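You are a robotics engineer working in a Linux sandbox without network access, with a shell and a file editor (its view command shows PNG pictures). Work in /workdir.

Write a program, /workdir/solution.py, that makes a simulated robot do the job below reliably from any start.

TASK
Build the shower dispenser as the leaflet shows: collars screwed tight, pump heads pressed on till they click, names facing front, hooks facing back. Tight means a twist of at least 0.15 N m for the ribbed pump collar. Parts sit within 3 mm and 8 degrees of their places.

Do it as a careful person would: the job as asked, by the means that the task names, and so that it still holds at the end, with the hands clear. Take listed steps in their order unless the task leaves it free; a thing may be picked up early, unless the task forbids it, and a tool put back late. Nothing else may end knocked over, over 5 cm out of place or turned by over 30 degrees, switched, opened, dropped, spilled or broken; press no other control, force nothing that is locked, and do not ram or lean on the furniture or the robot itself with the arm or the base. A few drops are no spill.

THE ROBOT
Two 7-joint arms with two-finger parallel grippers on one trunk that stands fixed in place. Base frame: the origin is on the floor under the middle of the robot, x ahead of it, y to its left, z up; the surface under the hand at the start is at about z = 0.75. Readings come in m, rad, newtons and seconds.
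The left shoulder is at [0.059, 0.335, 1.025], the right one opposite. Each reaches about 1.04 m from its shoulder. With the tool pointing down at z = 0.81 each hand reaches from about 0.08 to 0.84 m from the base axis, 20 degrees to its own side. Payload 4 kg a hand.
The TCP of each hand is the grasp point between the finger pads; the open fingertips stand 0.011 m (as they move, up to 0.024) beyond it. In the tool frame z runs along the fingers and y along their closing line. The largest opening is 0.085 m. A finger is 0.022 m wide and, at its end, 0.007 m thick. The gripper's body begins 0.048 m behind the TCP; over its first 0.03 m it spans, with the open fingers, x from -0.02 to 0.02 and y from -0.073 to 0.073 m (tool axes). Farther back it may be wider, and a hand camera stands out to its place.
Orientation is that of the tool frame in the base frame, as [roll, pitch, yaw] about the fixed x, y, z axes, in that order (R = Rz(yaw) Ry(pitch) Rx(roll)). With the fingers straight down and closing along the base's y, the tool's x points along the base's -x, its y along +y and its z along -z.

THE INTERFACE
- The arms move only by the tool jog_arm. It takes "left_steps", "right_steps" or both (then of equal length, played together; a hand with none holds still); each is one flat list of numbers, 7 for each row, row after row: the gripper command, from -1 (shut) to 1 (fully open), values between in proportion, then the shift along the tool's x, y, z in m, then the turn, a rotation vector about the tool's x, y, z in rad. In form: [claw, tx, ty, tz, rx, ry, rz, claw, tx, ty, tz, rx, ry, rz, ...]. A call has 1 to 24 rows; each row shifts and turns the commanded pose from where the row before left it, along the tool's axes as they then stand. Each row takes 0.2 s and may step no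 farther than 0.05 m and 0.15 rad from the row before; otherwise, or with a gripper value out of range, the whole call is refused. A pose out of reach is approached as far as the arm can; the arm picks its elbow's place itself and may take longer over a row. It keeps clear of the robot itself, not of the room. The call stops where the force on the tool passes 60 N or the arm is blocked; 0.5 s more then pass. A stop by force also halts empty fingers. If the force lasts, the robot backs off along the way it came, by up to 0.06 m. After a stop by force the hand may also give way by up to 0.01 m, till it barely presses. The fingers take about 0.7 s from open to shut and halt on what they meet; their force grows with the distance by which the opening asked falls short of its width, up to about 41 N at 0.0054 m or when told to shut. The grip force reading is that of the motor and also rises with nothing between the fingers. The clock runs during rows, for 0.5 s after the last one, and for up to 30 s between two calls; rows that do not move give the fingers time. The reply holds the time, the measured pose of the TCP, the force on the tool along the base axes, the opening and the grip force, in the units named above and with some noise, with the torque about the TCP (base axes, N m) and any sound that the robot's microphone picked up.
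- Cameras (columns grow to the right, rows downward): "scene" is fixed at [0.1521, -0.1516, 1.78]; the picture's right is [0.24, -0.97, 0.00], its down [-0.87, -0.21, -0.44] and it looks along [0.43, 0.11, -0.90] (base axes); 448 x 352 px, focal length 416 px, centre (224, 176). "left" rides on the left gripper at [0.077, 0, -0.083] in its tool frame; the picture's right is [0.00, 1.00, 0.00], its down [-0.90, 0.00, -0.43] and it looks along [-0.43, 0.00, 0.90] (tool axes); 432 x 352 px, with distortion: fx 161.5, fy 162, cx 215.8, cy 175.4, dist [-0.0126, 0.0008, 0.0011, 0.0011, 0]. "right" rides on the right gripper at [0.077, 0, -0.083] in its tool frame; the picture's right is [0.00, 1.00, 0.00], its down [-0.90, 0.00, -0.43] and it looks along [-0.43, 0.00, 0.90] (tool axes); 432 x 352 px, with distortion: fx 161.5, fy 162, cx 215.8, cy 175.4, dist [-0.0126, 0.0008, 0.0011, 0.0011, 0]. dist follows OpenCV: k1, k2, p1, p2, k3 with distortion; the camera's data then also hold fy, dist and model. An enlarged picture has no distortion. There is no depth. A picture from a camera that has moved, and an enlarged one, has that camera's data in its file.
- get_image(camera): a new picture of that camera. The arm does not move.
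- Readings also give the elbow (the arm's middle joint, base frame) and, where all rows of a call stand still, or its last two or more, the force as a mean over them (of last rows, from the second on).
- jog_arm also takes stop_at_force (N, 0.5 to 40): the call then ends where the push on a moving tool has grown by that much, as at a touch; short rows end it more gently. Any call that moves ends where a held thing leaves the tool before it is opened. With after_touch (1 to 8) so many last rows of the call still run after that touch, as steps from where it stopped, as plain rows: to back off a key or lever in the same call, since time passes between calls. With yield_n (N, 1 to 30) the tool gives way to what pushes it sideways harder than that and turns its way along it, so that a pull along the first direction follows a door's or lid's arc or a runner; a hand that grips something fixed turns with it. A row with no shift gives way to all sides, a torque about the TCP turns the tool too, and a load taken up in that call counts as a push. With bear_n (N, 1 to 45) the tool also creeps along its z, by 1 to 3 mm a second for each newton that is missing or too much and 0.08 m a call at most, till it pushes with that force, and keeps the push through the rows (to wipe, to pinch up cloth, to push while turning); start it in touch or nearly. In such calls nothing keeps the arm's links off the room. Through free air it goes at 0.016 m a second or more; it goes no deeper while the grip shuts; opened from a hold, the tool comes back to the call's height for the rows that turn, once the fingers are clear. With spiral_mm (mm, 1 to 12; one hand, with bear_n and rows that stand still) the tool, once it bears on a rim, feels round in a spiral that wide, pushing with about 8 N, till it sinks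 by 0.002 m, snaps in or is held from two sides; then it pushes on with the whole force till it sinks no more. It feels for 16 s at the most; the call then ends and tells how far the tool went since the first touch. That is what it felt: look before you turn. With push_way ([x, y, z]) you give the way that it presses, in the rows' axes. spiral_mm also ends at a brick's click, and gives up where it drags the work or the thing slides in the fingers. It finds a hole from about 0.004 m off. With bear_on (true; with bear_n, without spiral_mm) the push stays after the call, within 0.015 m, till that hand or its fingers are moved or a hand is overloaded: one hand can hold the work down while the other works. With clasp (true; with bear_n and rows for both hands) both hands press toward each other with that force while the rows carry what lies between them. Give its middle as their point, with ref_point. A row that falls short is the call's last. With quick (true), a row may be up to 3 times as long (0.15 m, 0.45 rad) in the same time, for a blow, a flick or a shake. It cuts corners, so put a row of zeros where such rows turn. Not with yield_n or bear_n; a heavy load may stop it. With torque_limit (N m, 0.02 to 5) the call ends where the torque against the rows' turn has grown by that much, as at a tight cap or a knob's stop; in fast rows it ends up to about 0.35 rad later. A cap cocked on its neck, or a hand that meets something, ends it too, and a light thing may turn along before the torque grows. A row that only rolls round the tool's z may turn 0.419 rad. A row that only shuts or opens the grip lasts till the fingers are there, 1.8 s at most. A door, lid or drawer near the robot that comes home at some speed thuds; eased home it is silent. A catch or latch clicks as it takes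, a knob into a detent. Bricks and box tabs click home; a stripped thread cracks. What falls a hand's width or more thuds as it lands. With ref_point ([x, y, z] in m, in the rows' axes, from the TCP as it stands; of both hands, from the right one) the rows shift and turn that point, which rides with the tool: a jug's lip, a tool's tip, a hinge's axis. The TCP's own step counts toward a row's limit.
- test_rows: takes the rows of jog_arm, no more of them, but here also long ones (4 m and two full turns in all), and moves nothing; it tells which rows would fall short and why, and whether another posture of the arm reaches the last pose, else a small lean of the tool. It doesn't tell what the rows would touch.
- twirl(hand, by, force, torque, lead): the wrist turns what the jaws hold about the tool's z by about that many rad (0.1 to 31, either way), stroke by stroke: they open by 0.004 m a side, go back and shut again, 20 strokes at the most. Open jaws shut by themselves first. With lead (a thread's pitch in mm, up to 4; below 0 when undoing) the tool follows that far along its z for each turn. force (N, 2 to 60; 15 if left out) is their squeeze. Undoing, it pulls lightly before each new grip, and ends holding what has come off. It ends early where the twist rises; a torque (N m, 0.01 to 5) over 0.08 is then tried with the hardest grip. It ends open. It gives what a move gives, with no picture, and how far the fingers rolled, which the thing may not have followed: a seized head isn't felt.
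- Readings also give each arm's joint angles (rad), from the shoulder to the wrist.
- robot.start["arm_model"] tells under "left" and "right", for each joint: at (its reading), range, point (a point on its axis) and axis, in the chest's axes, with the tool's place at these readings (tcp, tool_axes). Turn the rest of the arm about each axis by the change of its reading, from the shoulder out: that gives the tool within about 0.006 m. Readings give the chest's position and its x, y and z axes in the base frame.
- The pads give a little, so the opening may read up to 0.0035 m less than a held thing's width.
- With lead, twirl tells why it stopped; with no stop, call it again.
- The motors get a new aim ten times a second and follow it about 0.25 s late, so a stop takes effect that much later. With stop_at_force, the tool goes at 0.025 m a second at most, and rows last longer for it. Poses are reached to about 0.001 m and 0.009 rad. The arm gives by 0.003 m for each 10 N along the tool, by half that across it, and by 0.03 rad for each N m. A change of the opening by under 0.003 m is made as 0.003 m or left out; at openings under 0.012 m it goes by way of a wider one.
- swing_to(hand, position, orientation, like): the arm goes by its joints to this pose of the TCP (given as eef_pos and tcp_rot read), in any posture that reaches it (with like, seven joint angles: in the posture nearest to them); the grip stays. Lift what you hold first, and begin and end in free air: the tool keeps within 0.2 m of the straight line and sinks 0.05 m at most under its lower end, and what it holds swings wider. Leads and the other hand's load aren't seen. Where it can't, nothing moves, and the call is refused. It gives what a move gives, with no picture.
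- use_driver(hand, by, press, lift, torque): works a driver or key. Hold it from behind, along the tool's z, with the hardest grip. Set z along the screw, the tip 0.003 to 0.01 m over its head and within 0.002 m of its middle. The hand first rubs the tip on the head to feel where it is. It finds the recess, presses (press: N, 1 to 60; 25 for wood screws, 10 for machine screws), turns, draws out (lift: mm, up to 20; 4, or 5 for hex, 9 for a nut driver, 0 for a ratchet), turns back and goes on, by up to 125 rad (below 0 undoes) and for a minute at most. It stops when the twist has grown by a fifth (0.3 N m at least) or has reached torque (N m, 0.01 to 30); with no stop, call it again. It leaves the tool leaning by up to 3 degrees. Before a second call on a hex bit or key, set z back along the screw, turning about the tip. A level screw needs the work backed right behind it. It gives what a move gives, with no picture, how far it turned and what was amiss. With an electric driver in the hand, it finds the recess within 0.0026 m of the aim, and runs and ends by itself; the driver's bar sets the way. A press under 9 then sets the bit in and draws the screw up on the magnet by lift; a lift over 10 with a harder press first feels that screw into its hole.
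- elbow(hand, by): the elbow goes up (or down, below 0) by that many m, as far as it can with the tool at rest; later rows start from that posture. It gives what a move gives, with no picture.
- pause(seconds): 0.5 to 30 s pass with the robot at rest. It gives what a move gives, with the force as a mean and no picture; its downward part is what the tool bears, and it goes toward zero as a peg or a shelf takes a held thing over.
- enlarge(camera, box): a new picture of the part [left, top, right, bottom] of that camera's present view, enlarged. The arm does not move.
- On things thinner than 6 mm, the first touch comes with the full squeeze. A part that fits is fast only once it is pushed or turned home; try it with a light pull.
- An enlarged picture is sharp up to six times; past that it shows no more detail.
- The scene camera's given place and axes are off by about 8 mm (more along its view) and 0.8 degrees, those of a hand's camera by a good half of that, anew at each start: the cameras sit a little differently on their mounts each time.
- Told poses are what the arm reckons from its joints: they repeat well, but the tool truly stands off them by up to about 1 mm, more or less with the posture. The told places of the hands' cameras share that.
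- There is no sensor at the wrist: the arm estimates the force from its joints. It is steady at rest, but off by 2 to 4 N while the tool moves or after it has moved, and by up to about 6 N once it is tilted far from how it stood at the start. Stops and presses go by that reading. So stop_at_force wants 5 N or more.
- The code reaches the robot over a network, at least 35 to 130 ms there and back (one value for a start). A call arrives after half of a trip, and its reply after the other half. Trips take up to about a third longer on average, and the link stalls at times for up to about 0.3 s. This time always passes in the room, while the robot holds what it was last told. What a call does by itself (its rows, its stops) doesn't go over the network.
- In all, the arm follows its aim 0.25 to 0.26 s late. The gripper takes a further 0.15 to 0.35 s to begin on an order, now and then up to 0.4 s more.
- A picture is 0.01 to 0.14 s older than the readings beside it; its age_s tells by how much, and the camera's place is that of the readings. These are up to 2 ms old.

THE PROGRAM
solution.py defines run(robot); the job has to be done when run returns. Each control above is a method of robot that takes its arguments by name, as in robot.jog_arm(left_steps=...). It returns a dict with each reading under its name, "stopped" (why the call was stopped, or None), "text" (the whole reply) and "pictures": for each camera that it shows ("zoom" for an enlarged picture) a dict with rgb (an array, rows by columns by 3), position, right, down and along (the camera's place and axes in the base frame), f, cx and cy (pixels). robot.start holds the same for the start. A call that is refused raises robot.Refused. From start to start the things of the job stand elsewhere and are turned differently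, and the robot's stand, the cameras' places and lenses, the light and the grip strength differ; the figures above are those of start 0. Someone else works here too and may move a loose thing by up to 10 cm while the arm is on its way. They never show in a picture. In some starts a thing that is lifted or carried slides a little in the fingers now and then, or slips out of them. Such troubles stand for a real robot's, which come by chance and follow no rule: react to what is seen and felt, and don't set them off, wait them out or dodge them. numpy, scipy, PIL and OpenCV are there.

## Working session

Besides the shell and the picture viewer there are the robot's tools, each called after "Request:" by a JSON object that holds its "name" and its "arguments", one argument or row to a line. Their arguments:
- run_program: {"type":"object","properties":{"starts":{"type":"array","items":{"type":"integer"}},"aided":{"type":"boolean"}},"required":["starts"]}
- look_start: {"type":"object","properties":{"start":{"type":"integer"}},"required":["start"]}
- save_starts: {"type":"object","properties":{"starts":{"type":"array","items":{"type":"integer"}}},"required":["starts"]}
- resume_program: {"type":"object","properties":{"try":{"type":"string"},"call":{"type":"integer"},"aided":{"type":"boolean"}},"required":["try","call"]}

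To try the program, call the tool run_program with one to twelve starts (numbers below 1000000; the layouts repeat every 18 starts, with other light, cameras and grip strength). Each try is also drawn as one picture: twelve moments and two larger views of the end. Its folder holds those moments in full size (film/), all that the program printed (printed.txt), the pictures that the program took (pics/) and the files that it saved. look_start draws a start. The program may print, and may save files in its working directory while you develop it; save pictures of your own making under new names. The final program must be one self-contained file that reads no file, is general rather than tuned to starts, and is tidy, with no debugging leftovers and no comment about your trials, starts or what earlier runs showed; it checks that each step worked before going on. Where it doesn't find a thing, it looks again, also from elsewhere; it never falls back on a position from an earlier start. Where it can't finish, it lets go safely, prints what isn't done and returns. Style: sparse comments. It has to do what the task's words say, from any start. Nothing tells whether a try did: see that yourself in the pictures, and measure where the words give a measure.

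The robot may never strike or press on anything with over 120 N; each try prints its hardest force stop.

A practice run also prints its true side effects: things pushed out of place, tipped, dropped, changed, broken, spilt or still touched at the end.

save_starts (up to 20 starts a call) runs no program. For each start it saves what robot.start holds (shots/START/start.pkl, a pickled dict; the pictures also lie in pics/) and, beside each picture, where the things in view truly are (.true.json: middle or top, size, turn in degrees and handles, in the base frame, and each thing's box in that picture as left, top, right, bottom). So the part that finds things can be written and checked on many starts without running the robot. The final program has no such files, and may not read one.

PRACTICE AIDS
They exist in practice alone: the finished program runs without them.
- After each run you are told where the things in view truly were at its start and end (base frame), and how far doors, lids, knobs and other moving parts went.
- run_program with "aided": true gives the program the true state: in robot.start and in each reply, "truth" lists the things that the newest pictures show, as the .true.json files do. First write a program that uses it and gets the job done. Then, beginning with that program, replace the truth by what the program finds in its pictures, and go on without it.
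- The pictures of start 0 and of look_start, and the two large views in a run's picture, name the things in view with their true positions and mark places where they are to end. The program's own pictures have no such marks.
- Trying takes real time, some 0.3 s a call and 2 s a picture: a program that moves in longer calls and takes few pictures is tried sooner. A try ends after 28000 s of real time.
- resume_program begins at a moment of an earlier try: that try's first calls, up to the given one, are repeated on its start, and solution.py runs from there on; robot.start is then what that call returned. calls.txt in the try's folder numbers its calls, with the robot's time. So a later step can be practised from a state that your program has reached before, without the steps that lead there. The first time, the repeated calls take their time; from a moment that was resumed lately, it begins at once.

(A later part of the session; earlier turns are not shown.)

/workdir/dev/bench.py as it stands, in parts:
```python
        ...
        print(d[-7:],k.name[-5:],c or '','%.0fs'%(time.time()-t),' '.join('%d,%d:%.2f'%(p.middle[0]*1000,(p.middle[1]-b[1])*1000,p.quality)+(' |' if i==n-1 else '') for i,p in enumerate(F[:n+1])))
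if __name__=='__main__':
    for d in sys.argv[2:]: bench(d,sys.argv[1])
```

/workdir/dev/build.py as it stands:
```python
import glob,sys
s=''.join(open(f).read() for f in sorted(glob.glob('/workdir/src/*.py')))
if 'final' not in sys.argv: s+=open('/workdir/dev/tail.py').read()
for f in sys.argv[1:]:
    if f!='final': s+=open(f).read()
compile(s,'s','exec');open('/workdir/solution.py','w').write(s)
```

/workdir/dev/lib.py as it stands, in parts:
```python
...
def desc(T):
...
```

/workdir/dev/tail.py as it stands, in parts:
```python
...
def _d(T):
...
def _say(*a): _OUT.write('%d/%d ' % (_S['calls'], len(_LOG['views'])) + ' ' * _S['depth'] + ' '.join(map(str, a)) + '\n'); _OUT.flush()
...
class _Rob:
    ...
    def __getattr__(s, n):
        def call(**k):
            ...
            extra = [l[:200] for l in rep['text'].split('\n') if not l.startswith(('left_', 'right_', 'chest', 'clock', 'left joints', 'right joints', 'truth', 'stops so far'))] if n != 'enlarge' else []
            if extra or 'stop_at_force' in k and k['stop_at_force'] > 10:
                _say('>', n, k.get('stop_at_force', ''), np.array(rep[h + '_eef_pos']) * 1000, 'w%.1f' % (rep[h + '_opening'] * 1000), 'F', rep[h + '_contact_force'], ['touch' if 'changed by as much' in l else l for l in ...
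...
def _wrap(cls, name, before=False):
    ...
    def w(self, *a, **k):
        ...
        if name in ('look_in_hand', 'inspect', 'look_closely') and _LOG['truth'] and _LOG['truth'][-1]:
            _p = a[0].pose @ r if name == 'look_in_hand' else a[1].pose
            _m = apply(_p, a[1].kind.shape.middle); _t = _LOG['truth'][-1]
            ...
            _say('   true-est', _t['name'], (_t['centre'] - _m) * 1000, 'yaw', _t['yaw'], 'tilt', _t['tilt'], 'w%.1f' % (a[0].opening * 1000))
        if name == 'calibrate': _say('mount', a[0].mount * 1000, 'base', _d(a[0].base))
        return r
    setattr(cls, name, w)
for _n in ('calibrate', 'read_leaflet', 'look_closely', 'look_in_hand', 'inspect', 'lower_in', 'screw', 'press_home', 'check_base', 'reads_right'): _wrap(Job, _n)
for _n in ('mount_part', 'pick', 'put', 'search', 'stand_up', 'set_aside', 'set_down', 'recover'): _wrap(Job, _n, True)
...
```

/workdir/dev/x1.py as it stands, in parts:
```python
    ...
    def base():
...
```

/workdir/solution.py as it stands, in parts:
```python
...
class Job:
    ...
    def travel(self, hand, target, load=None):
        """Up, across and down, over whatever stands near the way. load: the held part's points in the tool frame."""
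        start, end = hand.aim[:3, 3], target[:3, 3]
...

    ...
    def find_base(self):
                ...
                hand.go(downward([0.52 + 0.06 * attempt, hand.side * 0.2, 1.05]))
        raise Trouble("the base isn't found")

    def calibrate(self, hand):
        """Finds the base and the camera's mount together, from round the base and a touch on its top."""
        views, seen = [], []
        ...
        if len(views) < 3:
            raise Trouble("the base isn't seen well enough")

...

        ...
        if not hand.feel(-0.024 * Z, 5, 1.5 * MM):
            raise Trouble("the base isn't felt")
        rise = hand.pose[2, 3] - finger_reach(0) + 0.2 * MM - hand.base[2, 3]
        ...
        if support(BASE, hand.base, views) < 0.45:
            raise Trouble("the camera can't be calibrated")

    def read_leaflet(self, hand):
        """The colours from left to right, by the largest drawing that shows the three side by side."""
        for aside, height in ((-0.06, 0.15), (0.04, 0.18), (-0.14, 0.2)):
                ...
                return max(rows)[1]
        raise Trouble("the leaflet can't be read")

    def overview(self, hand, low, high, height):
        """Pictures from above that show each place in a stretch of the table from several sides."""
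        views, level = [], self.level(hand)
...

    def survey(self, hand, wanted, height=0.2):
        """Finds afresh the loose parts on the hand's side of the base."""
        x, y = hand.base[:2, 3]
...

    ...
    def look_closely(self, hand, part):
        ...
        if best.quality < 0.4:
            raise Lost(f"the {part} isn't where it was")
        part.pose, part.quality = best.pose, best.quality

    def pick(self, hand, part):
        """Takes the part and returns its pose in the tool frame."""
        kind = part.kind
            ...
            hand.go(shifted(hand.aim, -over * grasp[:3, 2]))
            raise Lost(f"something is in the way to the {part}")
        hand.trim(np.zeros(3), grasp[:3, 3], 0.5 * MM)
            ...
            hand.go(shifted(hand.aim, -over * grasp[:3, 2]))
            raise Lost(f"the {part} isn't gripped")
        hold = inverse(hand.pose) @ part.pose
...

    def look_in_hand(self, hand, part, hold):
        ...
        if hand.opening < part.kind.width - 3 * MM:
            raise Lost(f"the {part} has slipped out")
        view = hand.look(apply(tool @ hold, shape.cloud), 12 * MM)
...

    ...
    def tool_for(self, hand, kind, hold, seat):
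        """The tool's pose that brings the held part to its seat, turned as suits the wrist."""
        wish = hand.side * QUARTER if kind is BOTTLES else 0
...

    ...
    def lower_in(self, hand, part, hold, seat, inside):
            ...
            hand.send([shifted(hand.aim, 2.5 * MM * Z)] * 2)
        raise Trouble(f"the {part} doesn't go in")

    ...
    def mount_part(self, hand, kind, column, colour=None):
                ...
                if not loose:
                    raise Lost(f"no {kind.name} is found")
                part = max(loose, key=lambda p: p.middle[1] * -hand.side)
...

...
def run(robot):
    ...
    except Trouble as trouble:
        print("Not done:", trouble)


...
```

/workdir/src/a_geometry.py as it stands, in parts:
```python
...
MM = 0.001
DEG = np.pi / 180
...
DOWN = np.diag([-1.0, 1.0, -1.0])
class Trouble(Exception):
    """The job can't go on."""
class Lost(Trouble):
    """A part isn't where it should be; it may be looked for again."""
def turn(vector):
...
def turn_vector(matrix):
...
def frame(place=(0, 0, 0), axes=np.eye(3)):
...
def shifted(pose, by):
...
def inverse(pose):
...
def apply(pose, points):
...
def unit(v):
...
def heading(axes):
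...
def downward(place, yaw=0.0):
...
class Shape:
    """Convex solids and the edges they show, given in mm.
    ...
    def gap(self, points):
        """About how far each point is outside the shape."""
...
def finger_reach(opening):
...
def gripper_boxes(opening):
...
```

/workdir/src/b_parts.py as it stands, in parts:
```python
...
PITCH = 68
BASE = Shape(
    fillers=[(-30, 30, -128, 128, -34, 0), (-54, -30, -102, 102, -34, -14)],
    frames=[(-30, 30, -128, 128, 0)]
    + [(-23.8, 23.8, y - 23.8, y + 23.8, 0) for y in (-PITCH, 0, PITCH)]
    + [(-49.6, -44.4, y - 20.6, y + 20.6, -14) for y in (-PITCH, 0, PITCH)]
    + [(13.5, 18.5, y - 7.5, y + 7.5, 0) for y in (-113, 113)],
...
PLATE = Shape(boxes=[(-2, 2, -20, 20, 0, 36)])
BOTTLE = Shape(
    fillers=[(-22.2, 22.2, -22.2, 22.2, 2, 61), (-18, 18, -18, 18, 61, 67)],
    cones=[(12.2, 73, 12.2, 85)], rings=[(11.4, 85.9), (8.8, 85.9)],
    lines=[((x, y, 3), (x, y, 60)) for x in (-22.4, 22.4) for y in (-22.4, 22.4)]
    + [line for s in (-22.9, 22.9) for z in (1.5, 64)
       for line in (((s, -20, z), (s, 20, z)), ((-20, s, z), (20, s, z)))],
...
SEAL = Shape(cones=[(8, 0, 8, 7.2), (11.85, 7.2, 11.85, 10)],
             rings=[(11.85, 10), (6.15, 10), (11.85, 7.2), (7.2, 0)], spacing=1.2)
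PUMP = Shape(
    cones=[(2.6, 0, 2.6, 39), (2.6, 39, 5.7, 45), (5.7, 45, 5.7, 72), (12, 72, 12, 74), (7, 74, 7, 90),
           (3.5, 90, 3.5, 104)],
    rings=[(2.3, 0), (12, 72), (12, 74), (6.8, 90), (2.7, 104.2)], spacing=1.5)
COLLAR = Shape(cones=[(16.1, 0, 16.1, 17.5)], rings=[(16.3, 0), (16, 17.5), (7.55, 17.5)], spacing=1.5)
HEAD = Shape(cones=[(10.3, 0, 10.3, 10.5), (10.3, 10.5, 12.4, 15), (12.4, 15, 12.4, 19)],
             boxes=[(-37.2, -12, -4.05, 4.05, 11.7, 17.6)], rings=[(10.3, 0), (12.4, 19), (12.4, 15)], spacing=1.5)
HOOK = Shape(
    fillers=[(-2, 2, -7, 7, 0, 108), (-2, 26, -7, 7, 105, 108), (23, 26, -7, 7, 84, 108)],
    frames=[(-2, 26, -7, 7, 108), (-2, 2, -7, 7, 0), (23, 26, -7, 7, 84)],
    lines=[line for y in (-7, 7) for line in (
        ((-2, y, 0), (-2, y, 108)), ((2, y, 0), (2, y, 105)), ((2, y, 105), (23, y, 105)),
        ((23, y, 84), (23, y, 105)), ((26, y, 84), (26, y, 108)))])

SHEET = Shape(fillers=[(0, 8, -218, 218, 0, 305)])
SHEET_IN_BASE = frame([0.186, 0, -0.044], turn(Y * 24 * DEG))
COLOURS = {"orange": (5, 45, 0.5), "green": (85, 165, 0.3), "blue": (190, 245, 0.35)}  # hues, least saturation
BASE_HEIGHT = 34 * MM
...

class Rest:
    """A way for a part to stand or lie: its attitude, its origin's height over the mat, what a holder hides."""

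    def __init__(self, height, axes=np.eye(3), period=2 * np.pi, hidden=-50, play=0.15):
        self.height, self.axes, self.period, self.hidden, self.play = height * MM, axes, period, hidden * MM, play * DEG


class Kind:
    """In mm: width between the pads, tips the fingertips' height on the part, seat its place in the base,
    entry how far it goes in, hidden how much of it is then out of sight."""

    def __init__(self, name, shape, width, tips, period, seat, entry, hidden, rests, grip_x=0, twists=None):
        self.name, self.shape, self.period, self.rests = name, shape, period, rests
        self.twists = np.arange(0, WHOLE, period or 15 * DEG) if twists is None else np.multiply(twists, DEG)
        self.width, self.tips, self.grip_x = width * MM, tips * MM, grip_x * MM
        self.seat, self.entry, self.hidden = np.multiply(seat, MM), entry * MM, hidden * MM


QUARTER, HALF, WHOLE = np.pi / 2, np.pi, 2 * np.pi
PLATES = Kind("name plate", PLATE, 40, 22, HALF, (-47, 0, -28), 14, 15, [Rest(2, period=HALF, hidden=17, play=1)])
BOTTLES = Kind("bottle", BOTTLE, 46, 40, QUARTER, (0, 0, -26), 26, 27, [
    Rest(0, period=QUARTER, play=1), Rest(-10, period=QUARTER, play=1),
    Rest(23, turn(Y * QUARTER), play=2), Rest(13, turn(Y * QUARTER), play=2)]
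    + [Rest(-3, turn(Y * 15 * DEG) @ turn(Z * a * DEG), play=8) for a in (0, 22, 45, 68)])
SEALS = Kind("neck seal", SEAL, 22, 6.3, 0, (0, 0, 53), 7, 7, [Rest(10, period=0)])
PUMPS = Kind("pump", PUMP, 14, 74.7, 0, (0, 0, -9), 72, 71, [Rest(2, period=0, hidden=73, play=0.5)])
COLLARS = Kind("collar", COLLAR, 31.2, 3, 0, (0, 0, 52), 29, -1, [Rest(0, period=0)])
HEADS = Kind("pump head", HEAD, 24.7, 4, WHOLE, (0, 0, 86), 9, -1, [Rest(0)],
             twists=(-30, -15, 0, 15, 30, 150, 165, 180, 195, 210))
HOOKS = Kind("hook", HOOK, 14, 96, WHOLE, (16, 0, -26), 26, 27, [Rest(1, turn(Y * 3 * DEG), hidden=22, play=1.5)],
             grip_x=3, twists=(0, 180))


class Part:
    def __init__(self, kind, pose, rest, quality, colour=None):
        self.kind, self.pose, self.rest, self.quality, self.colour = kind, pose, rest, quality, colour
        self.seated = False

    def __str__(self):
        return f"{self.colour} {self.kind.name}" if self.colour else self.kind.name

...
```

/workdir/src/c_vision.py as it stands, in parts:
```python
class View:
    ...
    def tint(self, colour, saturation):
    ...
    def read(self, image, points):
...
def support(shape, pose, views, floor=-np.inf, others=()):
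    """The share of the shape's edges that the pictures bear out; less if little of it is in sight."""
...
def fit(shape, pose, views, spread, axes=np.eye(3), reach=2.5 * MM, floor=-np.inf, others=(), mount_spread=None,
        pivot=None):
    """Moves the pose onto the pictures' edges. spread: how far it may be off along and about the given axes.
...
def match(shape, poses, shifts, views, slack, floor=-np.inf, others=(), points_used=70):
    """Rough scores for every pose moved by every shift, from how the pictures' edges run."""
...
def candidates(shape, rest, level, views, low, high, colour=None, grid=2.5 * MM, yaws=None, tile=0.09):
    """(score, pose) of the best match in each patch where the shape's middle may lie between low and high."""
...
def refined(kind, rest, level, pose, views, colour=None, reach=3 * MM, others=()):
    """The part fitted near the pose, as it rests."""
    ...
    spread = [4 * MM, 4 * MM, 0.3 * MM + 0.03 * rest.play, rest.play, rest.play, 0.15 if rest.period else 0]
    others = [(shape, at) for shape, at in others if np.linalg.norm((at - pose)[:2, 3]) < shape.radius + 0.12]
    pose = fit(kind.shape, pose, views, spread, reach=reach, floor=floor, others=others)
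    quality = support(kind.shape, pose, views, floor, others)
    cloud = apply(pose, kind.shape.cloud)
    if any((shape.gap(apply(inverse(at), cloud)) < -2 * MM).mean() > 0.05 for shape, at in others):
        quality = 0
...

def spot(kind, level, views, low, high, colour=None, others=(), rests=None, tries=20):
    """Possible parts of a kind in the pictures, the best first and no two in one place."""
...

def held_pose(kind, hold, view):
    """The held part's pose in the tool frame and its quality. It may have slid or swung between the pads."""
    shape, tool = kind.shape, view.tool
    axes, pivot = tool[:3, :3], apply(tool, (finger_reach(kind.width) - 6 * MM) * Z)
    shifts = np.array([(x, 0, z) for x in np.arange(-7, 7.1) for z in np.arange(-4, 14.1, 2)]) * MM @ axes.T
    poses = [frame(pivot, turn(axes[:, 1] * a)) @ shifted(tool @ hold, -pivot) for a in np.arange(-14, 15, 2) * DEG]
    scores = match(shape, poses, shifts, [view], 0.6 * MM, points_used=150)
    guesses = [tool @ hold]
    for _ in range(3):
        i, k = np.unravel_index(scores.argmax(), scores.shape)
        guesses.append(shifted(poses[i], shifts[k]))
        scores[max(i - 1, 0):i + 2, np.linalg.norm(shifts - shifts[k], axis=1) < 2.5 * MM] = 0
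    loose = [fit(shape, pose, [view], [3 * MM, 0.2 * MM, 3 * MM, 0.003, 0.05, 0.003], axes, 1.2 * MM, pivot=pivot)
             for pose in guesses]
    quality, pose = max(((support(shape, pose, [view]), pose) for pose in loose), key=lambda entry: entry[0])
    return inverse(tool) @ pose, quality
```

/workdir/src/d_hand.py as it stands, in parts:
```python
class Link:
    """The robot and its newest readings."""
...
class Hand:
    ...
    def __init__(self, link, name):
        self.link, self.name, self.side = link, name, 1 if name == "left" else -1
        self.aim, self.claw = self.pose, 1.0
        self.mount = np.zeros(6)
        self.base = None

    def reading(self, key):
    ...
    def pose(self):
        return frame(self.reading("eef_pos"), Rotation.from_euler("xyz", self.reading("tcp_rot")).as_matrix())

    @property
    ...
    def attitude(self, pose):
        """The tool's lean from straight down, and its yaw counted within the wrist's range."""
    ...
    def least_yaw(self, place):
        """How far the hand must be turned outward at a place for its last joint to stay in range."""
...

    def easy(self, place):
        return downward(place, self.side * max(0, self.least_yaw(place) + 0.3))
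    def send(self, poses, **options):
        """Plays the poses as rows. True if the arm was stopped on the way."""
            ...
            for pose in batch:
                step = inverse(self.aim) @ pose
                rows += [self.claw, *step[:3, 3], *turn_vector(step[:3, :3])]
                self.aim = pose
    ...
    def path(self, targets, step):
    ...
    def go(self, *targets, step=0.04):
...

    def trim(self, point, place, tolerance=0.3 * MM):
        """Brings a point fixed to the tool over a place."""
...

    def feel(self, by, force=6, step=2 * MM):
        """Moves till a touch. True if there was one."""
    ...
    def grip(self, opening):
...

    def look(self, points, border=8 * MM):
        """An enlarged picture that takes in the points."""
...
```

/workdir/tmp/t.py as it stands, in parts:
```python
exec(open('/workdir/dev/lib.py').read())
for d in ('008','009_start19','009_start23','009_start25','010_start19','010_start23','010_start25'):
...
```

```bash
cd /workdir && python3 - <<'E'
p='src/d_hand.py';s=open(p).read()
s=s.replace('''        self.aim, self.claw = self.pose, 1.0
        self.mount = np.zeros(6)
        self.base = None
''','''        self.centre, self.mount = np.eye(4), np.zeros(6)
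        self.aim, self.claw = self.pose, 1.0
        self.base = None
''')
s=s.replace('''        return frame(self.reading("eef_pos"), Rotation.from_euler("xyz", self.reading("tcp_rot")).as_matrix())
''','''        axes = Rotation.from_euler("xyz", self.reading("tcp_rot")).as_matrix()
        return frame(self.reading("eef_pos"), axes) @ self.centre
''')
s=s.replace("step = inverse(self.aim) @ pose\n","step = self.centre @ inverse(self.aim) @ pose @ inverse(self.centre)\n")
s=s.replace('''    def easy(self, place):''','''    def suits(self, pose):
        """Whether the wrist can take up the pose."""
        lean, yaw = self.attitude(pose)
        least, spare = self.least_yaw(pose[:3, 3]), 0.6 * max(0, np.linalg.norm(lean) - 0.2)
        outward = unit((pose[:3, 3] - [0.059, 0.335 * self.side, 0]) * [1, 1, 0])
        return (least + spare < self.side * yaw < min(least, 0) + 5.3 - spare
                and np.linalg.norm(lean) < 58 * DEG and pose[:3, 2] @ outward > -0.35)

    def easy(self, place):''')
a=s.index('    def trim(');b=s.index('    def feel(')
s=s[:a]+'''    def trim(self, point, place, tolerance=0.3 * MM, ways=(1, 1, 0)):
        """Brings a point fixed to the tool over a place."""
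        for _ in range(5):
            error = (place - apply(self.pose, point)) * ways
            if np.linalg.norm(error) < tolerance:
                return
            self.send([shifted(self.aim, 0.65 * error)] * 2)

'''+s[b:]
s=s.replace('''    def look(self''','''    def find_pads(self):
        """The shut pads may stand a little to one side of the told tool."""
        view = self.look(apply(self.pose, PADS.cloud))
        view.fingers = Shape()
        pose = fit(PADS, view.tool, [view], [0.5 * MM, 2 * MM, 0.5 * MM, 0, 0, 0], view.tool[:3, :3], 2 * MM)
        if support(PADS, pose, [view]) > 0.4:
            aside = frame(Y * (inverse(view.tool) @ pose)[1, 3])
            self.centre, self.aim = self.centre @ aside, self.aim @ aside

    def look(self''')
open(p,'w').write(s)

p='src/b_parts.py';s=open(p).read()
s=s.replace('''SHEET = Shape''','''PADS = Shape(lines=[((11, y, -13.2), (11, y, 12)) for y in (-5.8, 5.8)] + [((11, -5, -13.2), (11, 5, -13.2))], spacing=1)
SHEET = Shape''')
a=s.index('class Rest:');
s=s[:a]+'''class Rest:
    """A way for a part to stand or lie: its attitude, its origin's height over the mat, the holder it stands in."""

    def __init__(self, height, axes=np.eye(3), period=2 * np.pi, play=0.15, holder=None):
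        self.height, self.axes, self.period, self.play = height * MM, axes, period, play * DEG
        self.hidden = holder[2] * MM if holder else -0.05
        self.holder = holder and Shape(fillers=[(-holder[0], holder[0], -holder[1], holder[1], 0, holder[2])])


class Kind:
    """In mm: width between the pads, tips the fingertips' height on the part, seat its place in the base,
    entry how far it goes in, inside how near its seat it is past every rim, hidden how much is then out of sight."""

    def __init__(self, name, shape, width, tips, period, seat, entry, inside, hidden, rests, grip_x=0, twists=None,
                 slants=()):
        self.name, self.shape, self.period, self.rests = name, shape, period, rests
        self.width, self.tips, self.grip_x = width * MM, tips * MM, grip_x * MM
        self.seat, self.entry, self.inside, self.hidden = np.multiply(seat, MM), entry * MM, inside * MM, hidden * MM
        twists = np.arange(0, WHOLE, period or 15 * DEG) if twists is None else np.multiply(twists, DEG)
        from_top = [self.grip_x, 0, self.tips + finger_reach(self.width)]
        self.grasps = {0: [downward(from_top, twist) for twist in twists]}
        for slant, x, z in slants:
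            self.grasps[slant] = [frame(axes=turn(Z * twist)) @ frame([x * MM, 0, z * MM], turn(Y * slant * DEG))
                                  @ downward((0, 0, 0), flip) for twist in twists for flip in (0, HALF)]


QUARTER, HALF, WHOLE = np.pi / 2, np.pi, 2 * np.pi
LYING = turn(Y * QUARTER)
PLATES = Kind("name plate", PLATE, 40, 21, HALF, (-47, 0, -28), 14, 7, 15,
              [Rest(2, period=HALF, play=1, holder=(7, 25, 17))])
BOTTLES = Kind("bottle", BOTTLE, 46, 40, QUARTER, (0, 0, -26), 26, 13, 27,
               [Rest(0, period=QUARTER, play=1), Rest(-10, period=QUARTER, play=1),
                Rest(23, LYING, play=2), Rest(13, LYING, play=2)]
               + [Rest(-3, turn(Y * 15 * DEG) @ turn(Z * a * DEG), play=8) for a in (0, 22, 45, 68)],
               slants=[(40, 5, 42), (90, 5, 34)])
SEALS = Kind("neck seal", SEAL, 23.7, 3.3, 0, (0, 0, 53), 7, 5.2, 7, [Rest(10, period=0, holder=(7, 7, 10))])
PUMPS = Kind("pump", PUMP, 14, 74.9, 0, (0, 0, -9), 72, 40, 71, [Rest(2, period=0, play=0.5, holder=(7, 7, 73))])
COLLARS = Kind("collar", COLLAR, 31.2, 3, 0, (0, 0, 50), 45, 14, -1, [Rest(0, period=0)])
HEADS = Kind("pump head", HEAD, 24.7, 4, WHOLE, (0, 0, 86), 9, 6.5, -1, [Rest(0)],
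             twists=(-30, -15, 0, 15, 30, 150, 165, 180, 195, 210))
HOOKS = Kind("hook", HOOK, 14, 96, WHOLE, (16, 0, -26), 26, 13, 27,
             [Rest(1, turn(Y * 3 * DEG), play=1.5, holder=(7, 12, 22))], grip_x=3, twists=(0, 180))
STACK = (BOTTLES, SEALS, PUMPS, COLLARS, HEADS)


class Part:
    def __init__(self, kind, pose, rest, quality, colour=None):
        self.kind, self.pose, self.rest, self.quality, self.colour = kind, pose, rest, quality, colour
        self.column = self.in_base = None

    def __str__(self):
        return f"{self.colour} {self.kind.name}" if self.colour else self.kind.name

    @property
    def seated(self):
        return self.in_base is not None

    @property
    def middle(self):
        return apply(self.pose, self.kind.shape.middle)

    @property
    def cloud(self):
        return apply(self.pose, self.kind.shape.cloud)
'''
open(p,'w').write(s)

p='src/c_vision.py';s=open(p).read()
a=s.index('def held_pose(')
s=s[:a]+'''def held_pose(kind, hold, view):
    """The held part's pose in the tool frame, and its quality. It may have slid or swung between the pads."""
    shape, axes = kind.shape, view.tool[:3, :3]
    start, pivot = view.tool @ hold, apply(view.tool, (finger_reach(kind.width) - 6 * MM) * Z)
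    swinging = 0.02 if kind is HOOKS else 0.002

    def best_of(guesses, spread):
        poses = [fit(shape, pose, [view], spread, axes, 1.2 * MM, pivot=pivot) for pose in guesses]
        return max(((support(shape, pose, [view]), pose) for pose in poses), key=lambda entry: entry[0])

    quality, pose = best_of([start], [0.08 * MM, 0.3 * MM, 0.08 * MM, 0.001, swinging, 0.002])
    shifts = np.outer(np.arange(-3, 14), -MM * Z)
    poses = [frame(pivot, turn(axes[:, 1] * a)) @ shifted(start, -pivot) for a in np.arange(-16, 17, 1) * DEG]
    scores = match(shape, poses, shifts, [view], 0.4 * MM, points_used=150)
    straight = [shifted(start, shifts[k]) for k in np.argsort(-scores[16])[:3]]
    swung = [shifted(poses[i], shifts[k]) for i, k in zip(*np.unravel_index(np.argsort(-scores, None)[:3], scores.shape))]
    for guesses, spread, margin in ((straight, [0.08 * MM, 0.3 * MM, MM, 0.001, swinging, 0.002], 0.08),
                                    (swung, [0.3 * MM, 0.3 * MM, MM, 0.001, 0.02, 0.002], 0.15)):
        other = best_of(guesses, spread)
        if other[0] > quality + margin:
            quality, pose = other
    return inverse(view.tool) @ pose, quality
'''
s=s.replace("if any((shape.gap(apply(inverse(at), cloud)) < -2 * MM).mean() > 0.05 for shape, at in others):","cloud = cloud[cloud[:, 2] > floor + 3 * MM]\n    if any((shape.gap(apply(inverse(at), cloud)) < MM).mean() > 0.1 for shape, at in others):")
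s=s.replace("    others = [(shape, at) for shape, at in others if np.linalg.norm((at - pose)[:2, 3]) < shape.radius + 0.12]\n","    others = [(shape, at) for shape, at in others if shape.gap(apply(inverse(at), pose[None, :3, 3])) < 0.15]\n")
open(p,'w').write(s)
E
cat > src/e_job.py <<'E'


def corners(centre, half):
    return np.asarray(centre) + np.array(list(itertools.product((-1, 1), repeat=3))) * half


def gripper_points(opening):
    boxes = np.array(gripper_boxes(opening) + [(40, 100, -45, 45, -125, -68)]) * MM
    return np.vstack([list(itertools.product(*(np.linspace(a, b, 5) for a, b in box.reshape(3, 2)))) for box in boxes])


class Job:
    def __init__(self, robot):
        self.link = Link(robot)
        self.left, self.right = Hand(self.link, "left"), Hand(self.link, "right")
        self.parts, self.holders = [], []

    # Getting about

    def level(self, hand):
        return hand.base[2, 3] - BASE_HEIGHT

    def obstacles(self, hand, but=None):
        things = [(p.kind.shape, p.pose) for p in self.parts if p is not but and p.pose is not None]
        return things + self.holders + [(BASE, hand.base), (SHEET, hand.base @ SHEET_IN_BASE)]

    def clearance(self, hand, points, but=None):
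        return min(shape.gap(apply(inverse(at), points)).min() for shape, at in self.obstacles(hand, but))

    def travel(self, hand, target, load=()):
        """Up, across and down, over whatever stands near the way. load: the held part's points in the tool frame."""
        start, end = hand.aim[:3, 3], target[:3, 3]
        way = (end - start)[:2]
        points = np.vstack([np.reshape(load, (-1, 3)), gripper_points(hand.opening)])
        hang = max(-(points @ pose[2, :3]).min() for pose in hand.path([target], 1) + [hand.aim])
        top = hand.base[2, 3] + (0.1 if not len(load) else 0.06)
        for part in self.parts:
            if part.pose is not None:
                offset = part.middle[:2] - start[:2]
                t = np.clip(offset @ way / max(way @ way, 1e-9), 0, 1)
                if np.linalg.norm(offset - t * way) < 0.13:
                    top = max(top, part.cloud[:, 2].max())
        height = max(top + 0.018 + hang, min(start[2], end[2]))
        up = shifted(hand.aim, Z * max(0, height - start[2]))
        over = shifted(target, Z * max(0, height - end[2]))
        stops = [up, over, target]
        if np.linalg.norm(turn_vector(up[:3, :3].T @ over[:3, :3])) > 0.6:
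            stops[1:1] = [shifted(pose, X * min(0, hand.base[0, 3] + 0.14 - pose[0, 3])) for pose in (up, over)]
        hand.go(*stops, step=0.025 if len(load) else 0.04)

    def park(self, hand):
        self.travel(hand, hand.easy(apply(hand.base, [-0.06, hand.side * 0.33, 0.22])))

    # Finding the base, the order and the parts

    def find_base(self):
        hands = (self.left, self.right)
        level = 0.76
        for attempt in range(3):
            views = [hand.look(corners([0.56, hand.pose[1, 3] - hand.side * 0.18, level], [0.15, 0.3, 0]))
                     for hand in hands]
            guesses = candidates(BASE, Rest(34), level, views, (0.36, -0.4), (0.76, 0.4), grid=5 * MM,
                                 yaws=np.arange(-30, 31, 3) * DEG, tile=0.2)
            for _, pose in guesses[:6]:
                poses = [fit(BASE, pose, [view], [0.01, 0.01, 0.01, 0.02, 0.02, 0.05], reach=8 * MM) for view in views]
                if max(support(BASE, pose, [view]) for pose, view in zip(poses, views)) > 0.5:
                    self.left.base, self.right.base = (frame(p[:3, 3], turn(Z * heading(p))) for p in poses)
                    return
            for hand in hands:
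                hand.go(downward([0.52 + 0.06 * attempt, hand.side * 0.2, 1.05]))
        raise Trouble("the base isn't found")

    def calibrate(self, hand):
        """Finds the base and the camera's mount together, from round the base and a touch on its top."""
        views, seen = [], []
        yaw = heading(hand.base)
        for place, twist in (((0.02, 0, 0.11), HALF), ((0.02, 0, 0.11), QUARTER), ((0.02, 0, 0.11), 0),
                             ((0.07, -0.06, 0.06), 0), ((0.07, 0.06, 0.06), 0)):
            target = downward(apply(hand.base, place), yaw + hand.side * twist)
            hand.go(target) if twist < HALF else self.travel(hand, target)
            view = hand.look(apply(hand.base, BASE.cloud))
            steps = np.arange(-16, 17, 2) * MM
            shifts = np.array(list(itertools.product(steps, steps, (-8 * MM, -4 * MM, 0, 4 * MM, 8 * MM))))
            scores = match(BASE, [hand.base], shifts, [view], 1.5 * MM, points_used=300)
            pose = fit(BASE, shifted(hand.base, shifts[scores.argmax()]), [view], [5 * MM] * 3 + [0.02] * 3,
                       reach=4 * MM)
            if support(BASE, pose, [view]) > 0.45:
                views.append(view)
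                seen.append(apply(inverse(view.camera) @ pose, BASE.cloud[::10]))
        if len(views) < 3:
            raise Trouble("the base isn't seen well enough")

        def misfit(x):
            wanted = apply(frame(x[6:9], turn(Z * x[9])), BASE.cloud[::10])
            gaps = [apply(v.told @ frame(x[:3], turn(x[3:6])), p) - wanted for v, p in zip(views, seen)]
            return np.r_[np.ravel(gaps) / MM, x[:3] / (4 * MM), x[3:6] / 0.01]

        x = least_squares(misfit, np.r_[hand.mount, hand.base[:3, 3], yaw], x_scale=MM).x
        hand.mount[:], hand.base = x[:6], frame(x[6:9], turn(Z * x[9]))
        hand.grip(0)
        hand.go(downward(apply(hand.base, [-0.012, 0.11, 0.06]), yaw),
                downward(apply(hand.base, [-0.012, 0.11, 0.036]), yaw))
        if not hand.feel(-0.024 * Z, 5, 1.5 * MM):
            raise Trouble("the base isn't felt")
        rise = hand.pose[2, 3] - finger_reach(0) + 0.2 * MM - hand.base[2, 3]
        hand.go(shifted(hand.aim, 0.06 * Z))
        hand.mount[:3] += rise * views[0].told[2, :3]
        hand.base = fit(BASE, shifted(hand.base, rise * Z), views, [2 * MM, 2 * MM, 0, 0, 0, 0.01], reach=2 * MM,
                        mount_spread=[2 * MM] * 3 + [0.01] * 3)
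        if support(BASE, hand.base, views) < 0.45:
            raise Trouble("the camera can't be calibrated")
        hand.find_pads()

    def check_base(self, hand, load=()):
        """The base stands loose on the mat, so it is looked at afresh before each part goes on."""
        view = hand.look(apply(hand.base, BASE.cloud), 15 * MM)
        others = [*load, *((p.kind.shape, p.pose) for p in self.parts if p.seated)]
        spread = [2 * MM, 2 * MM, 0, 0, 0, 0.02]
        pose = fit(BASE, hand.base, [view], spread, others=others)
        quality = support(BASE, pose, [view], others=others)
        if quality < 0.5:
            steps = np.arange(-30, 31, 2) * MM
            shifts = np.array(list(itertools.product(steps, steps, [0])))
            poses = [hand.base @ frame(axes=turn(Z * a)) for a in np.arange(-15, 16) * DEG]
            scores = match(BASE, poses, shifts, [view], 1.5 * MM, others=others, points_used=150)
            i, k = np.unravel_index(scores.argmax(), scores.shape)
            moved = fit(BASE, shifted(poses[i], shifts[k]), [view], spread, others=others)
            if support(BASE, moved, [view], others=others) > quality + 0.05:
                pose, quality = moved, support(BASE, moved, [view], others=others)
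        if quality > 0.3:
            hand.base = pose
        for part in self.parts:
            if part.seated:
                part.pose = hand.base @ part.in_base
        return quality

    def read_leaflet(self, hand):
        """The colours from left to right, by the largest drawing that shows the three side by side."""
        for aside, height in ((-0.06, 0.15), (0.04, 0.18), (-0.14, 0.2)):
            lean = turn(Z * heading(hand.base)) @ turn(-0.5 * Y) @ DOWN
            self.travel(hand, frame(apply(hand.base, [0.06, aside, height]), lean))
            view = hand.look(apply(hand.base, corners([0.21, 0, 0], [0.03, 0.22, 0.04])))
            blobs = []
            for colour in COLOURS:
                mask = np.uint8(view.tint(colour, 0.65 * COLOURS[colour][2]))
                _, _, stats, centres = cv2.connectedComponentsWithStats(mask)
                blobs.append([(colour, c, max(s[2:4])) for s, c in zip(stats[1:], centres[1:]) if s[4] > 30])
            rows = []
            for three in itertools.product(*blobs):
                names, centres, sizes = zip(*sorted(three, key=lambda blob: -blob[1][0]))
                size, (first, second) = np.mean(sizes), np.diff(centres, axis=0)
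                if (np.ptp(sizes) < 0.3 * size and np.linalg.norm(first - second) < 0.3 * size
                        and size < -first[0] < 2 * size and abs(first[1]) < 0.5 * size):
                    rows.append((size, names))
            if rows:
                return max(rows)[1]
        raise Trouble("the leaflet can't be read")

    def overview(self, hand, low, high, height):
        """Pictures from above that show each place in a stretch of the table from several sides."""
        views, level = [], self.level(hand)
        low, high = np.asarray(low), np.asarray(high)
        count = np.maximum(2, np.round((high - low) / 0.15)).astype(int)
        hand.grip(0.085)
        for i, k in itertools.product(*map(range, count)):
            x, y = low + (high - low) * (np.array([i, count[1] - 1 - k if i % 2 else k]) + 0.5) / count
            self.travel(hand, hand.easy([min(x + 0.03, hand.base[0, 3] + 0.16), y, level + height]))
            views.append(hand.look(corners([x, y, level], [0.13, 0.16, 0]), 0))
        return views

    def survey(self, hand, height=0.2, inner=0.11):
        """Finds afresh the loose parts on the hand's side of the base."""
        x, y = hand.base[:2, 3]
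        ends = sorted((y + hand.side * inner, y + hand.side * 0.57))
        low, high = (x - 0.19, ends[0]), (x + 0.27, ends[1])
        views = self.overview(hand, low, high, height)
        level, wanted = self.level(hand), self.wanted[hand]
        self.parts = [p for p in self.parts if p.seated or p.kind not in [kind for kind, _, _ in wanted]]
        for kind, colour, count in wanted:
            count -= sum(p.kind is kind and p.colour == colour for p in self.parts)
            if count:
                others = [thing for thing in self.obstacles(hand) if not any(thing is h for h in self.holders)]
                found = spot(kind, level, views, low, high, colour, others)
                self.parts += [part for part in found[:count] if part.quality > 0.35]

    # Picking up and setting down

    def grasp_for(self, hand, part, pose, slant):
        """The room round the best grasp of that slant on the part in that pose, and the tool's pose for it."""
        kind, options = part.kind, []
        points = gripper_points(kind.width + 12 * MM)
        points = np.vstack([points, points - 0.02 * Z])
        wish = QUARTER if kind is BOTTLES else max(0, hand.least_yaw(pose[:3, 3]) + 0.2)
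        floor = apply(pose, kind.shape.cloud)[:, 2].min()
        for grasp in kind.grasps.get(slant, ()):
            tool = pose @ grasp
            if hand.suits(tool) and apply(tool, points)[:, 2].min() > floor + MM:
                room = self.clearance(hand, apply(tool, points), part)
                awkward = abs(hand.side * hand.attitude(tool)[1] - wish) - 3 * tool[2, 0]
                options.append((min(room, 6 * MM) - awkward * MM, room, tool))
        return max(options, key=lambda option: option[0])[1:] if options else (-1, None)

    def look_closely(self, hand, part):
        level = self.level(hand)
        view = hand.look(part.cloud[part.cloud[:, 2] > level + part.rest.hidden], 12 * MM)
        tries = [refined(part.kind, part.rest, level, shifted(part.pose, shift * 3 * MM), [view], part.colour)
                 for shift in (0 * X, X, -X, Y, -Y)]
        best = max(tries, key=lambda again: again.quality)
        if best.quality < 0.42:
            raise Lost(f"the {part} isn't where it was")
        part.pose, part.quality = best.pose, best.quality

    def pick(self, hand, part, slant=0):
        """Takes the part and returns its pose in the tool frame."""
        kind = part.kind
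        _, grasp = self.grasp_for(hand, part, part.pose, slant)
        in_part = inverse(part.pose) @ grasp
        back = (grasp[2, 3] - part.cloud[:, 2].max() - 0.04) / grasp[2, 2] * -grasp[:3, 2]
        hand.grip(kind.width + 12 * MM)
        self.travel(hand, shifted(grasp, back))
        self.look_closely(hand, part)
        grasp = part.pose @ in_part
        hand.go(shifted(grasp, back - 8 * MM * unit(back)))
        try:
            if hand.feel(grasp[:3, 3] - hand.aim[:3, 3], step=5 * MM):
                raise Lost(f"something is in the way to the {part}")
            hand.trim(np.zeros(3), grasp[:3, 3], 0.6 * MM, (1, 1, 1))
            hand.grip(0)
            if abs(hand.opening - kind.width) > 3 * MM:
                raise Lost(f"the {part} isn't gripped")
        except Lost:
            hand.grip(kind.width + 12 * MM)
            hand.go(shifted(hand.aim, back))
            raise
        hold = inverse(hand.pose) @ part.pose
        hold[1, 3] -= apply(hold, in_part[:3, 3])[1]
        way = Z
        if part.rest.holder:
            way = part.pose[:3, 2]
            self.holders.append((part.rest.holder, frame([*part.pose[:2, 3], self.level(hand)],
                                                         turn(Z * heading(part.pose)))))
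        part.pose = None
        hand.go(shifted(hand.aim, max(0.012, part.rest.hidden + 0.008) * way), step=8 * MM)
        return self.look_in_hand(hand, part, hold)[0]

    def look_in_hand(self, hand, part, hold, also=()):
        """The held part's pose in the tool frame now, and the picture."""
        if hand.opening < part.kind.width - 3 * MM:
            raise Lost(f"the {part} has slipped out")
        cloud = apply(hand.pose @ hold, part.kind.shape.cloud)
        view = hand.look(np.vstack([cloud, cloud - 6 * MM * Z, np.reshape(also, (-1, 3))]))
        hold, part.quality = held_pose(part.kind, hold, view)
        return hold, view

    def free_place(self, hand, part, hold, rest, then):
        """Where to set the held part down so that it can be taken again with the slant `then`."""
        kind, level, options = part.kind, self.level(hand), []
        points = gripper_points(kind.width + 12 * MM)
        turns = [frame(axes=turn(Z * a)) for a in np.arange(0, WHOLE, kind.period or QUARTER / 3)]
        for x, y in itertools.product(np.arange(-0.08, 0.13, 0.04), np.arange(0.2, 0.37, 0.04)):
            place = hand.base[:3, 3] * [1, 1, 0] + [x, hand.side * y, level + rest.height]
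            if self.clearance(hand, (place + 5 * MM * Z)[None], part) < 0.025:
                continue
            for yaw, twist in itertools.product(np.arange(0, WHOLE, 30 * DEG), turns if then else turns[:1]):
                axes = turn(Z * yaw) @ rest.axes
                pose = frame(place - axes @ kind.shape.middle * [1, 1, 0], axes) @ twist
                tool = pose @ inverse(hold)
                if hand.suits(tool) and apply(tool, points)[:, 2].min() > level + MM:
                    room = min(self.clearance(hand, apply(tool, points), part),
                               self.clearance(hand, apply(pose, kind.shape.cloud), part) - 5 * MM)
                    options.append((min(room, 0.03) + 0.02 * tool[0, 2], room, pose))
        for _, room, pose in sorted(options, key=lambda option: -option[0]):
            if room > 4 * MM and self.grasp_for(hand, part, pose, then)[0] > 4 * MM:
                return pose
        raise Trouble(f"there is no room to set the {part} down")

    def set_down(self, hand, part, hold, rest, then=0):
        pose, cloud = self.free_place(hand, part, hold, rest, then), part.kind.shape.cloud
        self.travel(hand, shifted(pose @ inverse(hold), 0.022 * Z), apply(hold, cloud))
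        hold, _ = self.look_in_hand(hand, part, hold)
        hand.go(shifted(pose @ inverse(hold), 6 * MM * Z))
        hand.feel(-0.02 * Z, 5, 1.5 * MM)
        hand.grip(part.kind.width + 12 * MM)
        part.pose, part.rest = shifted(pose, ((hand.pose @ hold)[:3, 3] - pose[:3, 3]) * [1, 1, 0]), rest
        hand.go(hand.aim @ frame(-0.07 * Z), step=0.015)

    def make_ready(self, hand, part):
        """Stands the part up, or moves a bottle out of the way, till it can be taken from its top."""
        kind = part.kind
        for _ in range(4):
            room, grasp = self.grasp_for(hand, part, part.pose, 0)
            if room > 2 * MM:
                return
            bottles = [p for p in self.parts if p.kind is BOTTLES and p is not part and not p.seated
                       and np.linalg.norm(p.middle - part.middle) < 0.13]
            if grasp is None and self.grasp_for(hand, part, part.pose, 40)[0] > 2 * MM:
                self.set_down(hand, part, self.pick(hand, part, 40), kind.rests[0])
            elif grasp is None and self.grasp_for(hand, part, part.pose, 90)[0] > 2 * MM:
                self.set_down(hand, part, self.pick(hand, part, 90), kind.rests[2], 40)
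            elif bottles:
                other = min(bottles, key=lambda p: np.linalg.norm(p.middle - part.middle))
                if self.grasp_for(hand, other, other.pose, 0)[0] < 0:
                    break
                self.set_down(hand, other, self.pick(hand, other), BOTTLES.rests[0])
        if self.grasp_for(hand, part, part.pose, 0)[0] < -2 * MM:
            raise Trouble(f"the {part} can't be got at")

    # Fitting

    def below(self, kind, column):
        """The part that this one goes on."""
        if kind in STACK[1:]:
            under = STACK[STACK.index(kind) - 1]
            return next((p for p in self.parts if p.seated and p.kind is under and p.column == column), None)

    def seat_for(self, hand, kind, column):
        seat = hand.base @ frame(kind.seat + Y * column * (113 if kind is HOOKS else PITCH) * MM)
        below = self.below(kind, column)
        if below:
            seat[:2, 3] = apply(below.pose, Z * below.kind.shape.cloud[:, 2].max())[:2]
        return seat

    def tool_for(self, hand, kind, hold, seat):
        """The tool's pose that brings the held part to its seat, turned as suits the wrist."""
        wish = hand.side * QUARTER if kind is BOTTLES else 0
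        poses = [seat @ frame(axes=turn(Z * twist)) @ inverse(hold)
                 for twist in np.arange(0, WHOLE, kind.period or DEG)]
        return min(poses, key=lambda pose: abs(hand.attitude(pose)[1] - wish))

    def aim_at(self, hand, part, hold, column):
        """Looks at the held part and at what it goes on in one picture. Returns the hold and the seat."""
        load = [(part.kind.shape, hand.pose @ hold)]
        self.check_base(hand, load)
        below = self.below(part.kind, column)
        if below is None:
            return self.look_in_hand(hand, part, hold)[0], self.seat_for(hand, part.kind, column)
        floor = below.pose[2, 3] + (72 * MM if below.kind is BOTTLES else below.kind.hidden)
        hold, view = self.look_in_hand(hand, part, hold, below.cloud[below.cloud[:, 2] > floor])
        pose = fit(below.kind.shape, below.pose, [view], [MM, MM, 0, 0, 0, 0], reach=2 * MM, floor=floor, others=load)
        if support(below.kind.shape, pose, [view], floor, load) > 0.35:
            below.pose, below.in_base = pose, inverse(hand.base) @ pose
        return hold, self.seat_for(hand, part.kind, column)

    def height_over(self, hand, hold, seat):
        return (hand.pose @ hold)[2, 3] - seat[2, 3]

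    def lower_in(self, hand, part, hold, seat):
        """Lowers the held part, trying round about if it meets a rim."""
        rings = [(0, 1), (0.7, 6), (1.4, 8), (2.2, 10)]
        offsets = [r * MM * turn(Z * WHOLE * (k + i / 2) / n)[:, 0] for i, (r, n) in enumerate(rings) for k in range(n)]
        for count, offset in enumerate(offsets):
            hand.trim(hold[:3, 3], seat[:3, 3] + offset)
            hand.feel(-Z * (self.height_over(hand, hold, seat) + 4 * MM))
            if self.height_over(hand, hold, seat) < part.kind.inside:
                return hold
            if count % 6 == 0:
                hold, _ = self.look_in_hand(hand, part, hold)
                if self.height_over(hand, hold, seat) < part.kind.inside:
                    return hold
            hand.send([shifted(hand.aim, 2.5 * MM * Z)] * 2)
        raise Trouble(f"the {part} doesn't go in")

    def push_home(self, hand, part, hold, seat):
        for force in (30, 40, 40):
            self.link.heard = ""
            hand.feel(-0.035 * Z - Z * self.height_over(hand, hold, seat), force, 3 * MM)
            if "snap" in self.link.heard or part.kind is PUMPS and self.height_over(hand, hold, seat) < 1.5 * MM:
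                return

    def screw(self, hand):
        """Turns the held collar down stroke by stroke, bearing on it so that the base stays put."""
        for _ in range(8):
            hand.aim = hand.pose
            room = 4.8 - hand.side * hand.attitude(hand.aim)[1]
            for torque, step, rows in ((0.22, 0.18, min(24, int(room / 0.18))), (0.35, 0.035, 20)):
                stopped = hand.send([hand.aim @ frame(axes=turn(Z * step * k)) for k in range(rows)],
                                    bear_n=12, torque_limit=torque)
                hand.aim = hand.pose
                if not stopped:
                    break
                if step < 0.1:
                    return
            hand.grip(COLLARS.width + 10 * MM)
            hand.go(downward(hand.pose[:3, 3]))
            hand.grip(0)
        raise Trouble("the collar doesn't get tight")

    def press(self, hand, part, seat, force):
        """Presses on the part with the shut fingertips. Returns how far it then stands proud."""
        top = apply(seat, [part.kind.grip_x, 0, part.kind.shape.cloud[:, 2].max()]) + finger_reach(0) * Z
        hand.grip(0)
        hand.go(frame(top + 0.012 * Z, hand.aim[:3, :3]))
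        hand.feel(-0.045 * Z, force, 2 * MM)
        proud = hand.pose[2, 3] - top[2]
        hand.go(shifted(hand.aim, 0.025 * Z))
        return proud

    def put(self, hand, part, hold, column):
        kind = part.kind
        tool = self.tool_for(hand, kind, hold, self.seat_for(hand, kind, column))
        self.travel(hand, shifted(tool, (kind.entry + 0.028) * Z), apply(hold, kind.shape.cloud))
        hold, seat = self.aim_at(hand, part, hold, column)
        hand.go(shifted(self.tool_for(hand, kind, hold, seat), (kind.entry + 6 * MM) * Z), step=0.012)
        hold = self.lower_in(hand, part, hold, seat)
        if kind in (PUMPS, HEADS):
            self.push_home(hand, part, hold, seat)
        if kind is COLLARS:
            self.screw(hand)
        hand.grip(kind.width + 8 * MM)
        part.pose, part.column, part.in_base = seat, column, inverse(hand.base) @ seat
        hand.go(shifted(hand.aim, Z * (part.cloud[:, 2].max() + 0.045 - hand.aim[2, 3])), step=0.015)
        self.inspect(hand, part, seat)
        if kind is SEALS:
            self.press(hand, part, seat, 20)

    def inspect(self, hand, part, seat):
        kind = part.kind
        floor = seat[2, 3] + kind.hidden
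        cloud = apply(seat, kind.shape.cloud)
        view = hand.look(cloud[cloud[:, 2] > floor])
        spread = [MM, MM, 0.2 * MM, 0.002, 0.03 if kind is HOOKS else 0.002, 0.03 if kind.period else 0]
        part.pose = fit(kind.shape, seat, [view], spread, floor=floor)
        part.quality = support(kind.shape, part.pose, [view], floor)
        part.in_base = inverse(hand.base) @ part.pose

    def mount_part(self, hand, kind, column, colour=None):
        for attempt in range(4):
            loose = [p for p in self.parts if p.kind is kind and p.colour == colour and not p.seated]
            try:
                if not loose:
                    raise Lost(f"no {kind.name} is found")
                part = max(loose, key=lambda p: p.middle[1] * -hand.side)
                self.make_ready(hand, part)
                self.put(hand, part, self.pick(hand, part), column)
                return
            except Lost as lost:
                print(lost)
                self.parts = [p for p in self.parts if p.pose is not None]
                self.survey(hand, 0.2 + 0.015 * (attempt + 1))
                if attempt == 2:
                    return

    def build(self):
        left, right = self.left, self.right
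        self.find_base()
        self.park(left)
        self.calibrate(right)
        order = self.read_leaflet(right)
        self.wanted = {
            right: [(PUMPS, None, 3), (HOOKS, None, 2), (COLLARS, None, 3), (HEADS, None, 3)],
            left: [(kind, colour, 1) for kind in (BOTTLES, PLATES) for colour in order] + [(SEALS, None, 3)]}
        self.survey(right)
        self.park(right)
        self.calibrate(left)
        self.survey(left)
        for kind in (PLATES, BOTTLES):
            for column, colour in zip((1, 0, -1), order):
                self.mount_part(left, kind, column, colour)
        for column in (-1, 0, 1):
            self.mount_part(left, SEALS, column)
        self.park(left)
        for kind in (PUMPS, COLLARS, HEADS):
            for column in (1, 0, -1):
                self.mount_part(right, kind, column)
        for column in (1, -1):
            self.mount_part(right, HOOKS, column)
        self.park(right)


def run(robot):
    try:
        Job(robot).build()
    except Trouble as trouble:
        print("Not done:", trouble)
E
python3 - <<'E'
p='/workdir/dev/tail.py';s=open(p).read()
s=s.replace("_p = a[0].pose @ r if name == 'look_in_hand' else a[1].pose","_p = a[0].pose @ r[0] if name == 'look_in_hand' else a[1].pose")
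s=s.replace("'base', _d(a[0].base))","'base', _d(a[0].base), 'pads %.2f' % (a[0].centre[1, 3] * 1000))\n        if name == 'check_base': _say('   base', _d(a[0].base))")
s=s.replace("'press_home', 'check_base', 'reads_right')","'push_home', 'check_base', 'reads_right', 'press', 'aim_at', 'free_place')")
s=s.replace("if extra or 'stop_at_force' in k and k['stop_at_force'] > 10:","if 'torque_limit' in k: extra.append('T%s yaw%.1f' % (rep[h + '_ft_torque'], rep[h + '_tcp_rot'][2] / DEG))\n            if extra or 'stop_at_force' in k and k['stop_at_force'] > 10:")
open(p,'w').write(s)
E
python3 dev/build.py && cat > dev/plan_test.py <<'E'
# offline check of the grasp planning on the true layouts
exec(open('/workdir/dev/lib.py').read())
import json,time
class Rob:
    def __init__(s,n): s.start=pickle.load(open(f'/workdir/shots/{n}/start.pkl','rb'))
def scene(n):
    T={}
    for f in glob.glob(f'/workdir/shots/{n}/pics/*.true.json'):
        for t in json.load(open(f))['things']: T[(t['name'],tuple(t['centre']))]=t
    by=[t['centre'][1] for t in T.values() if t['name']=='orange name plate'][0]-.18
    j=Job(Rob(n));j.left.base=j.right.base=frame([.541,by,.794])
    for t in T.values():
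        if 'bottle' in t['name']:
            A=turn(Z*t['yaw']*DEG)@(LYING if t['tilt']>80 else np.eye(3))
            j.parts.append(Part(BOTTLES,frame(t['centre']-A@[0,0,.043],A),BOTTLES.rests[3 if t['tilt']>80 else 0],1,t['name'].split()[0]))
    for c,y in (('orange',.18),('blue',.26),('green',.34)):
        j.parts+=[Part(PLATES,frame([.455,by+y,.762]),PLATES.rests[0],1,c),Part(SEALS,frame([.535,by+y,.77]),SEALS.rests[0],1)]
    for y in (.19,.27,.35):
        j.parts+=[Part(k,frame([x,by-y,z]),k.rests[0],1) for k,x,z in((PUMPS,.44,.762),(HEADS,.52,.76),(COLLARS,.59,.76))]
    j.parts+=[Part(HOOKS,frame([.665,by-y,.761],turn(Y*3*DEG)),HOOKS.rests[0],1) for y in (.23,.31)]
    return j
if __name__=='__main__':
  for n in range(18):
    j=scene(n);out=[]
    for k in (PLATES,BOTTLES,SEALS,PUMPS,COLLARS,HEADS,HOOKS):
        h=j.left if k in (PLATES,BOTTLES,SEALS) else j.right
        for p in sorted([p for p in j.parts if p.kind is k],key=lambda p:(['orange','green','blue',None].index(p.colour),h.side*p.middle[1])):
            room,g=j.grasp_for(h,p,p.pose,0)
            if g is None:
                out.append(f'{p}: 40:%.0f 90:%.0f'%tuple(j.grasp_for(h,p,p.pose,s)[0]*1000 for s in (40,90)))
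                pose=p.pose
                for s,rest,then in ((90,k.rests[2],40),(40,k.rests[0],0)):
                    t=time.time();g=j.grasp_for(h,p,pose,s)[1];pose=j.free_place(h,p,inverse(g)@pose,rest,then);out.append(desc(g)+' -> '+desc(pose)+' %.0fs'%(time.time()-t))
            elif room<6*MM or abs(h.attitude(g)[1])>(2.5 if k is BOTTLES else .7): out.append('%s room %.0f yaw %.0f'%(p,room*1000,h.attitude(g)[1]/DEG))
            j.parts.remove(p)
    print(n,'; '.join(out))
E
python3 dev/plan_test.py
```

```text
0 
1 
2 
3 
4 
5 
6 orange bottle: 40:48 90:43; 660.2 345.1 778.0 | 180.0 0.0 -62.0 -> 639.1 197.2 783.0 | -60.0 90.0 0.0 2s; 660.1 233.5 788.0 | -180.0 -50.0 -120.0 -> 461.0 75.0 760.0 | 0.0 0.0 0.0 1s
7 
8 blue bottle: 40:75 90:91; 684.9 360.1 778.0 | 180.0 0.0 -173.0 -> 639.1 37.2 783.0 | -60.0 90.0 0.0 2s; 660.1 73.5 788.0 | -180.0 -50.0 -120.0 -> 461.0 75.0 760.0 | 0.0 0.0 0.0 1s
9 
10 green name plate room -0 yaw 0
11 green bottle room -4 yaw 97
12 green name plate room 5 yaw 0
13 
14 green name plate room 6 yaw 0
15 
16 
17 <sys>:0: UserWarning: Gimbal lock detected. Setting third angle to zero since it is not possible to uniquely determine all angles.
```

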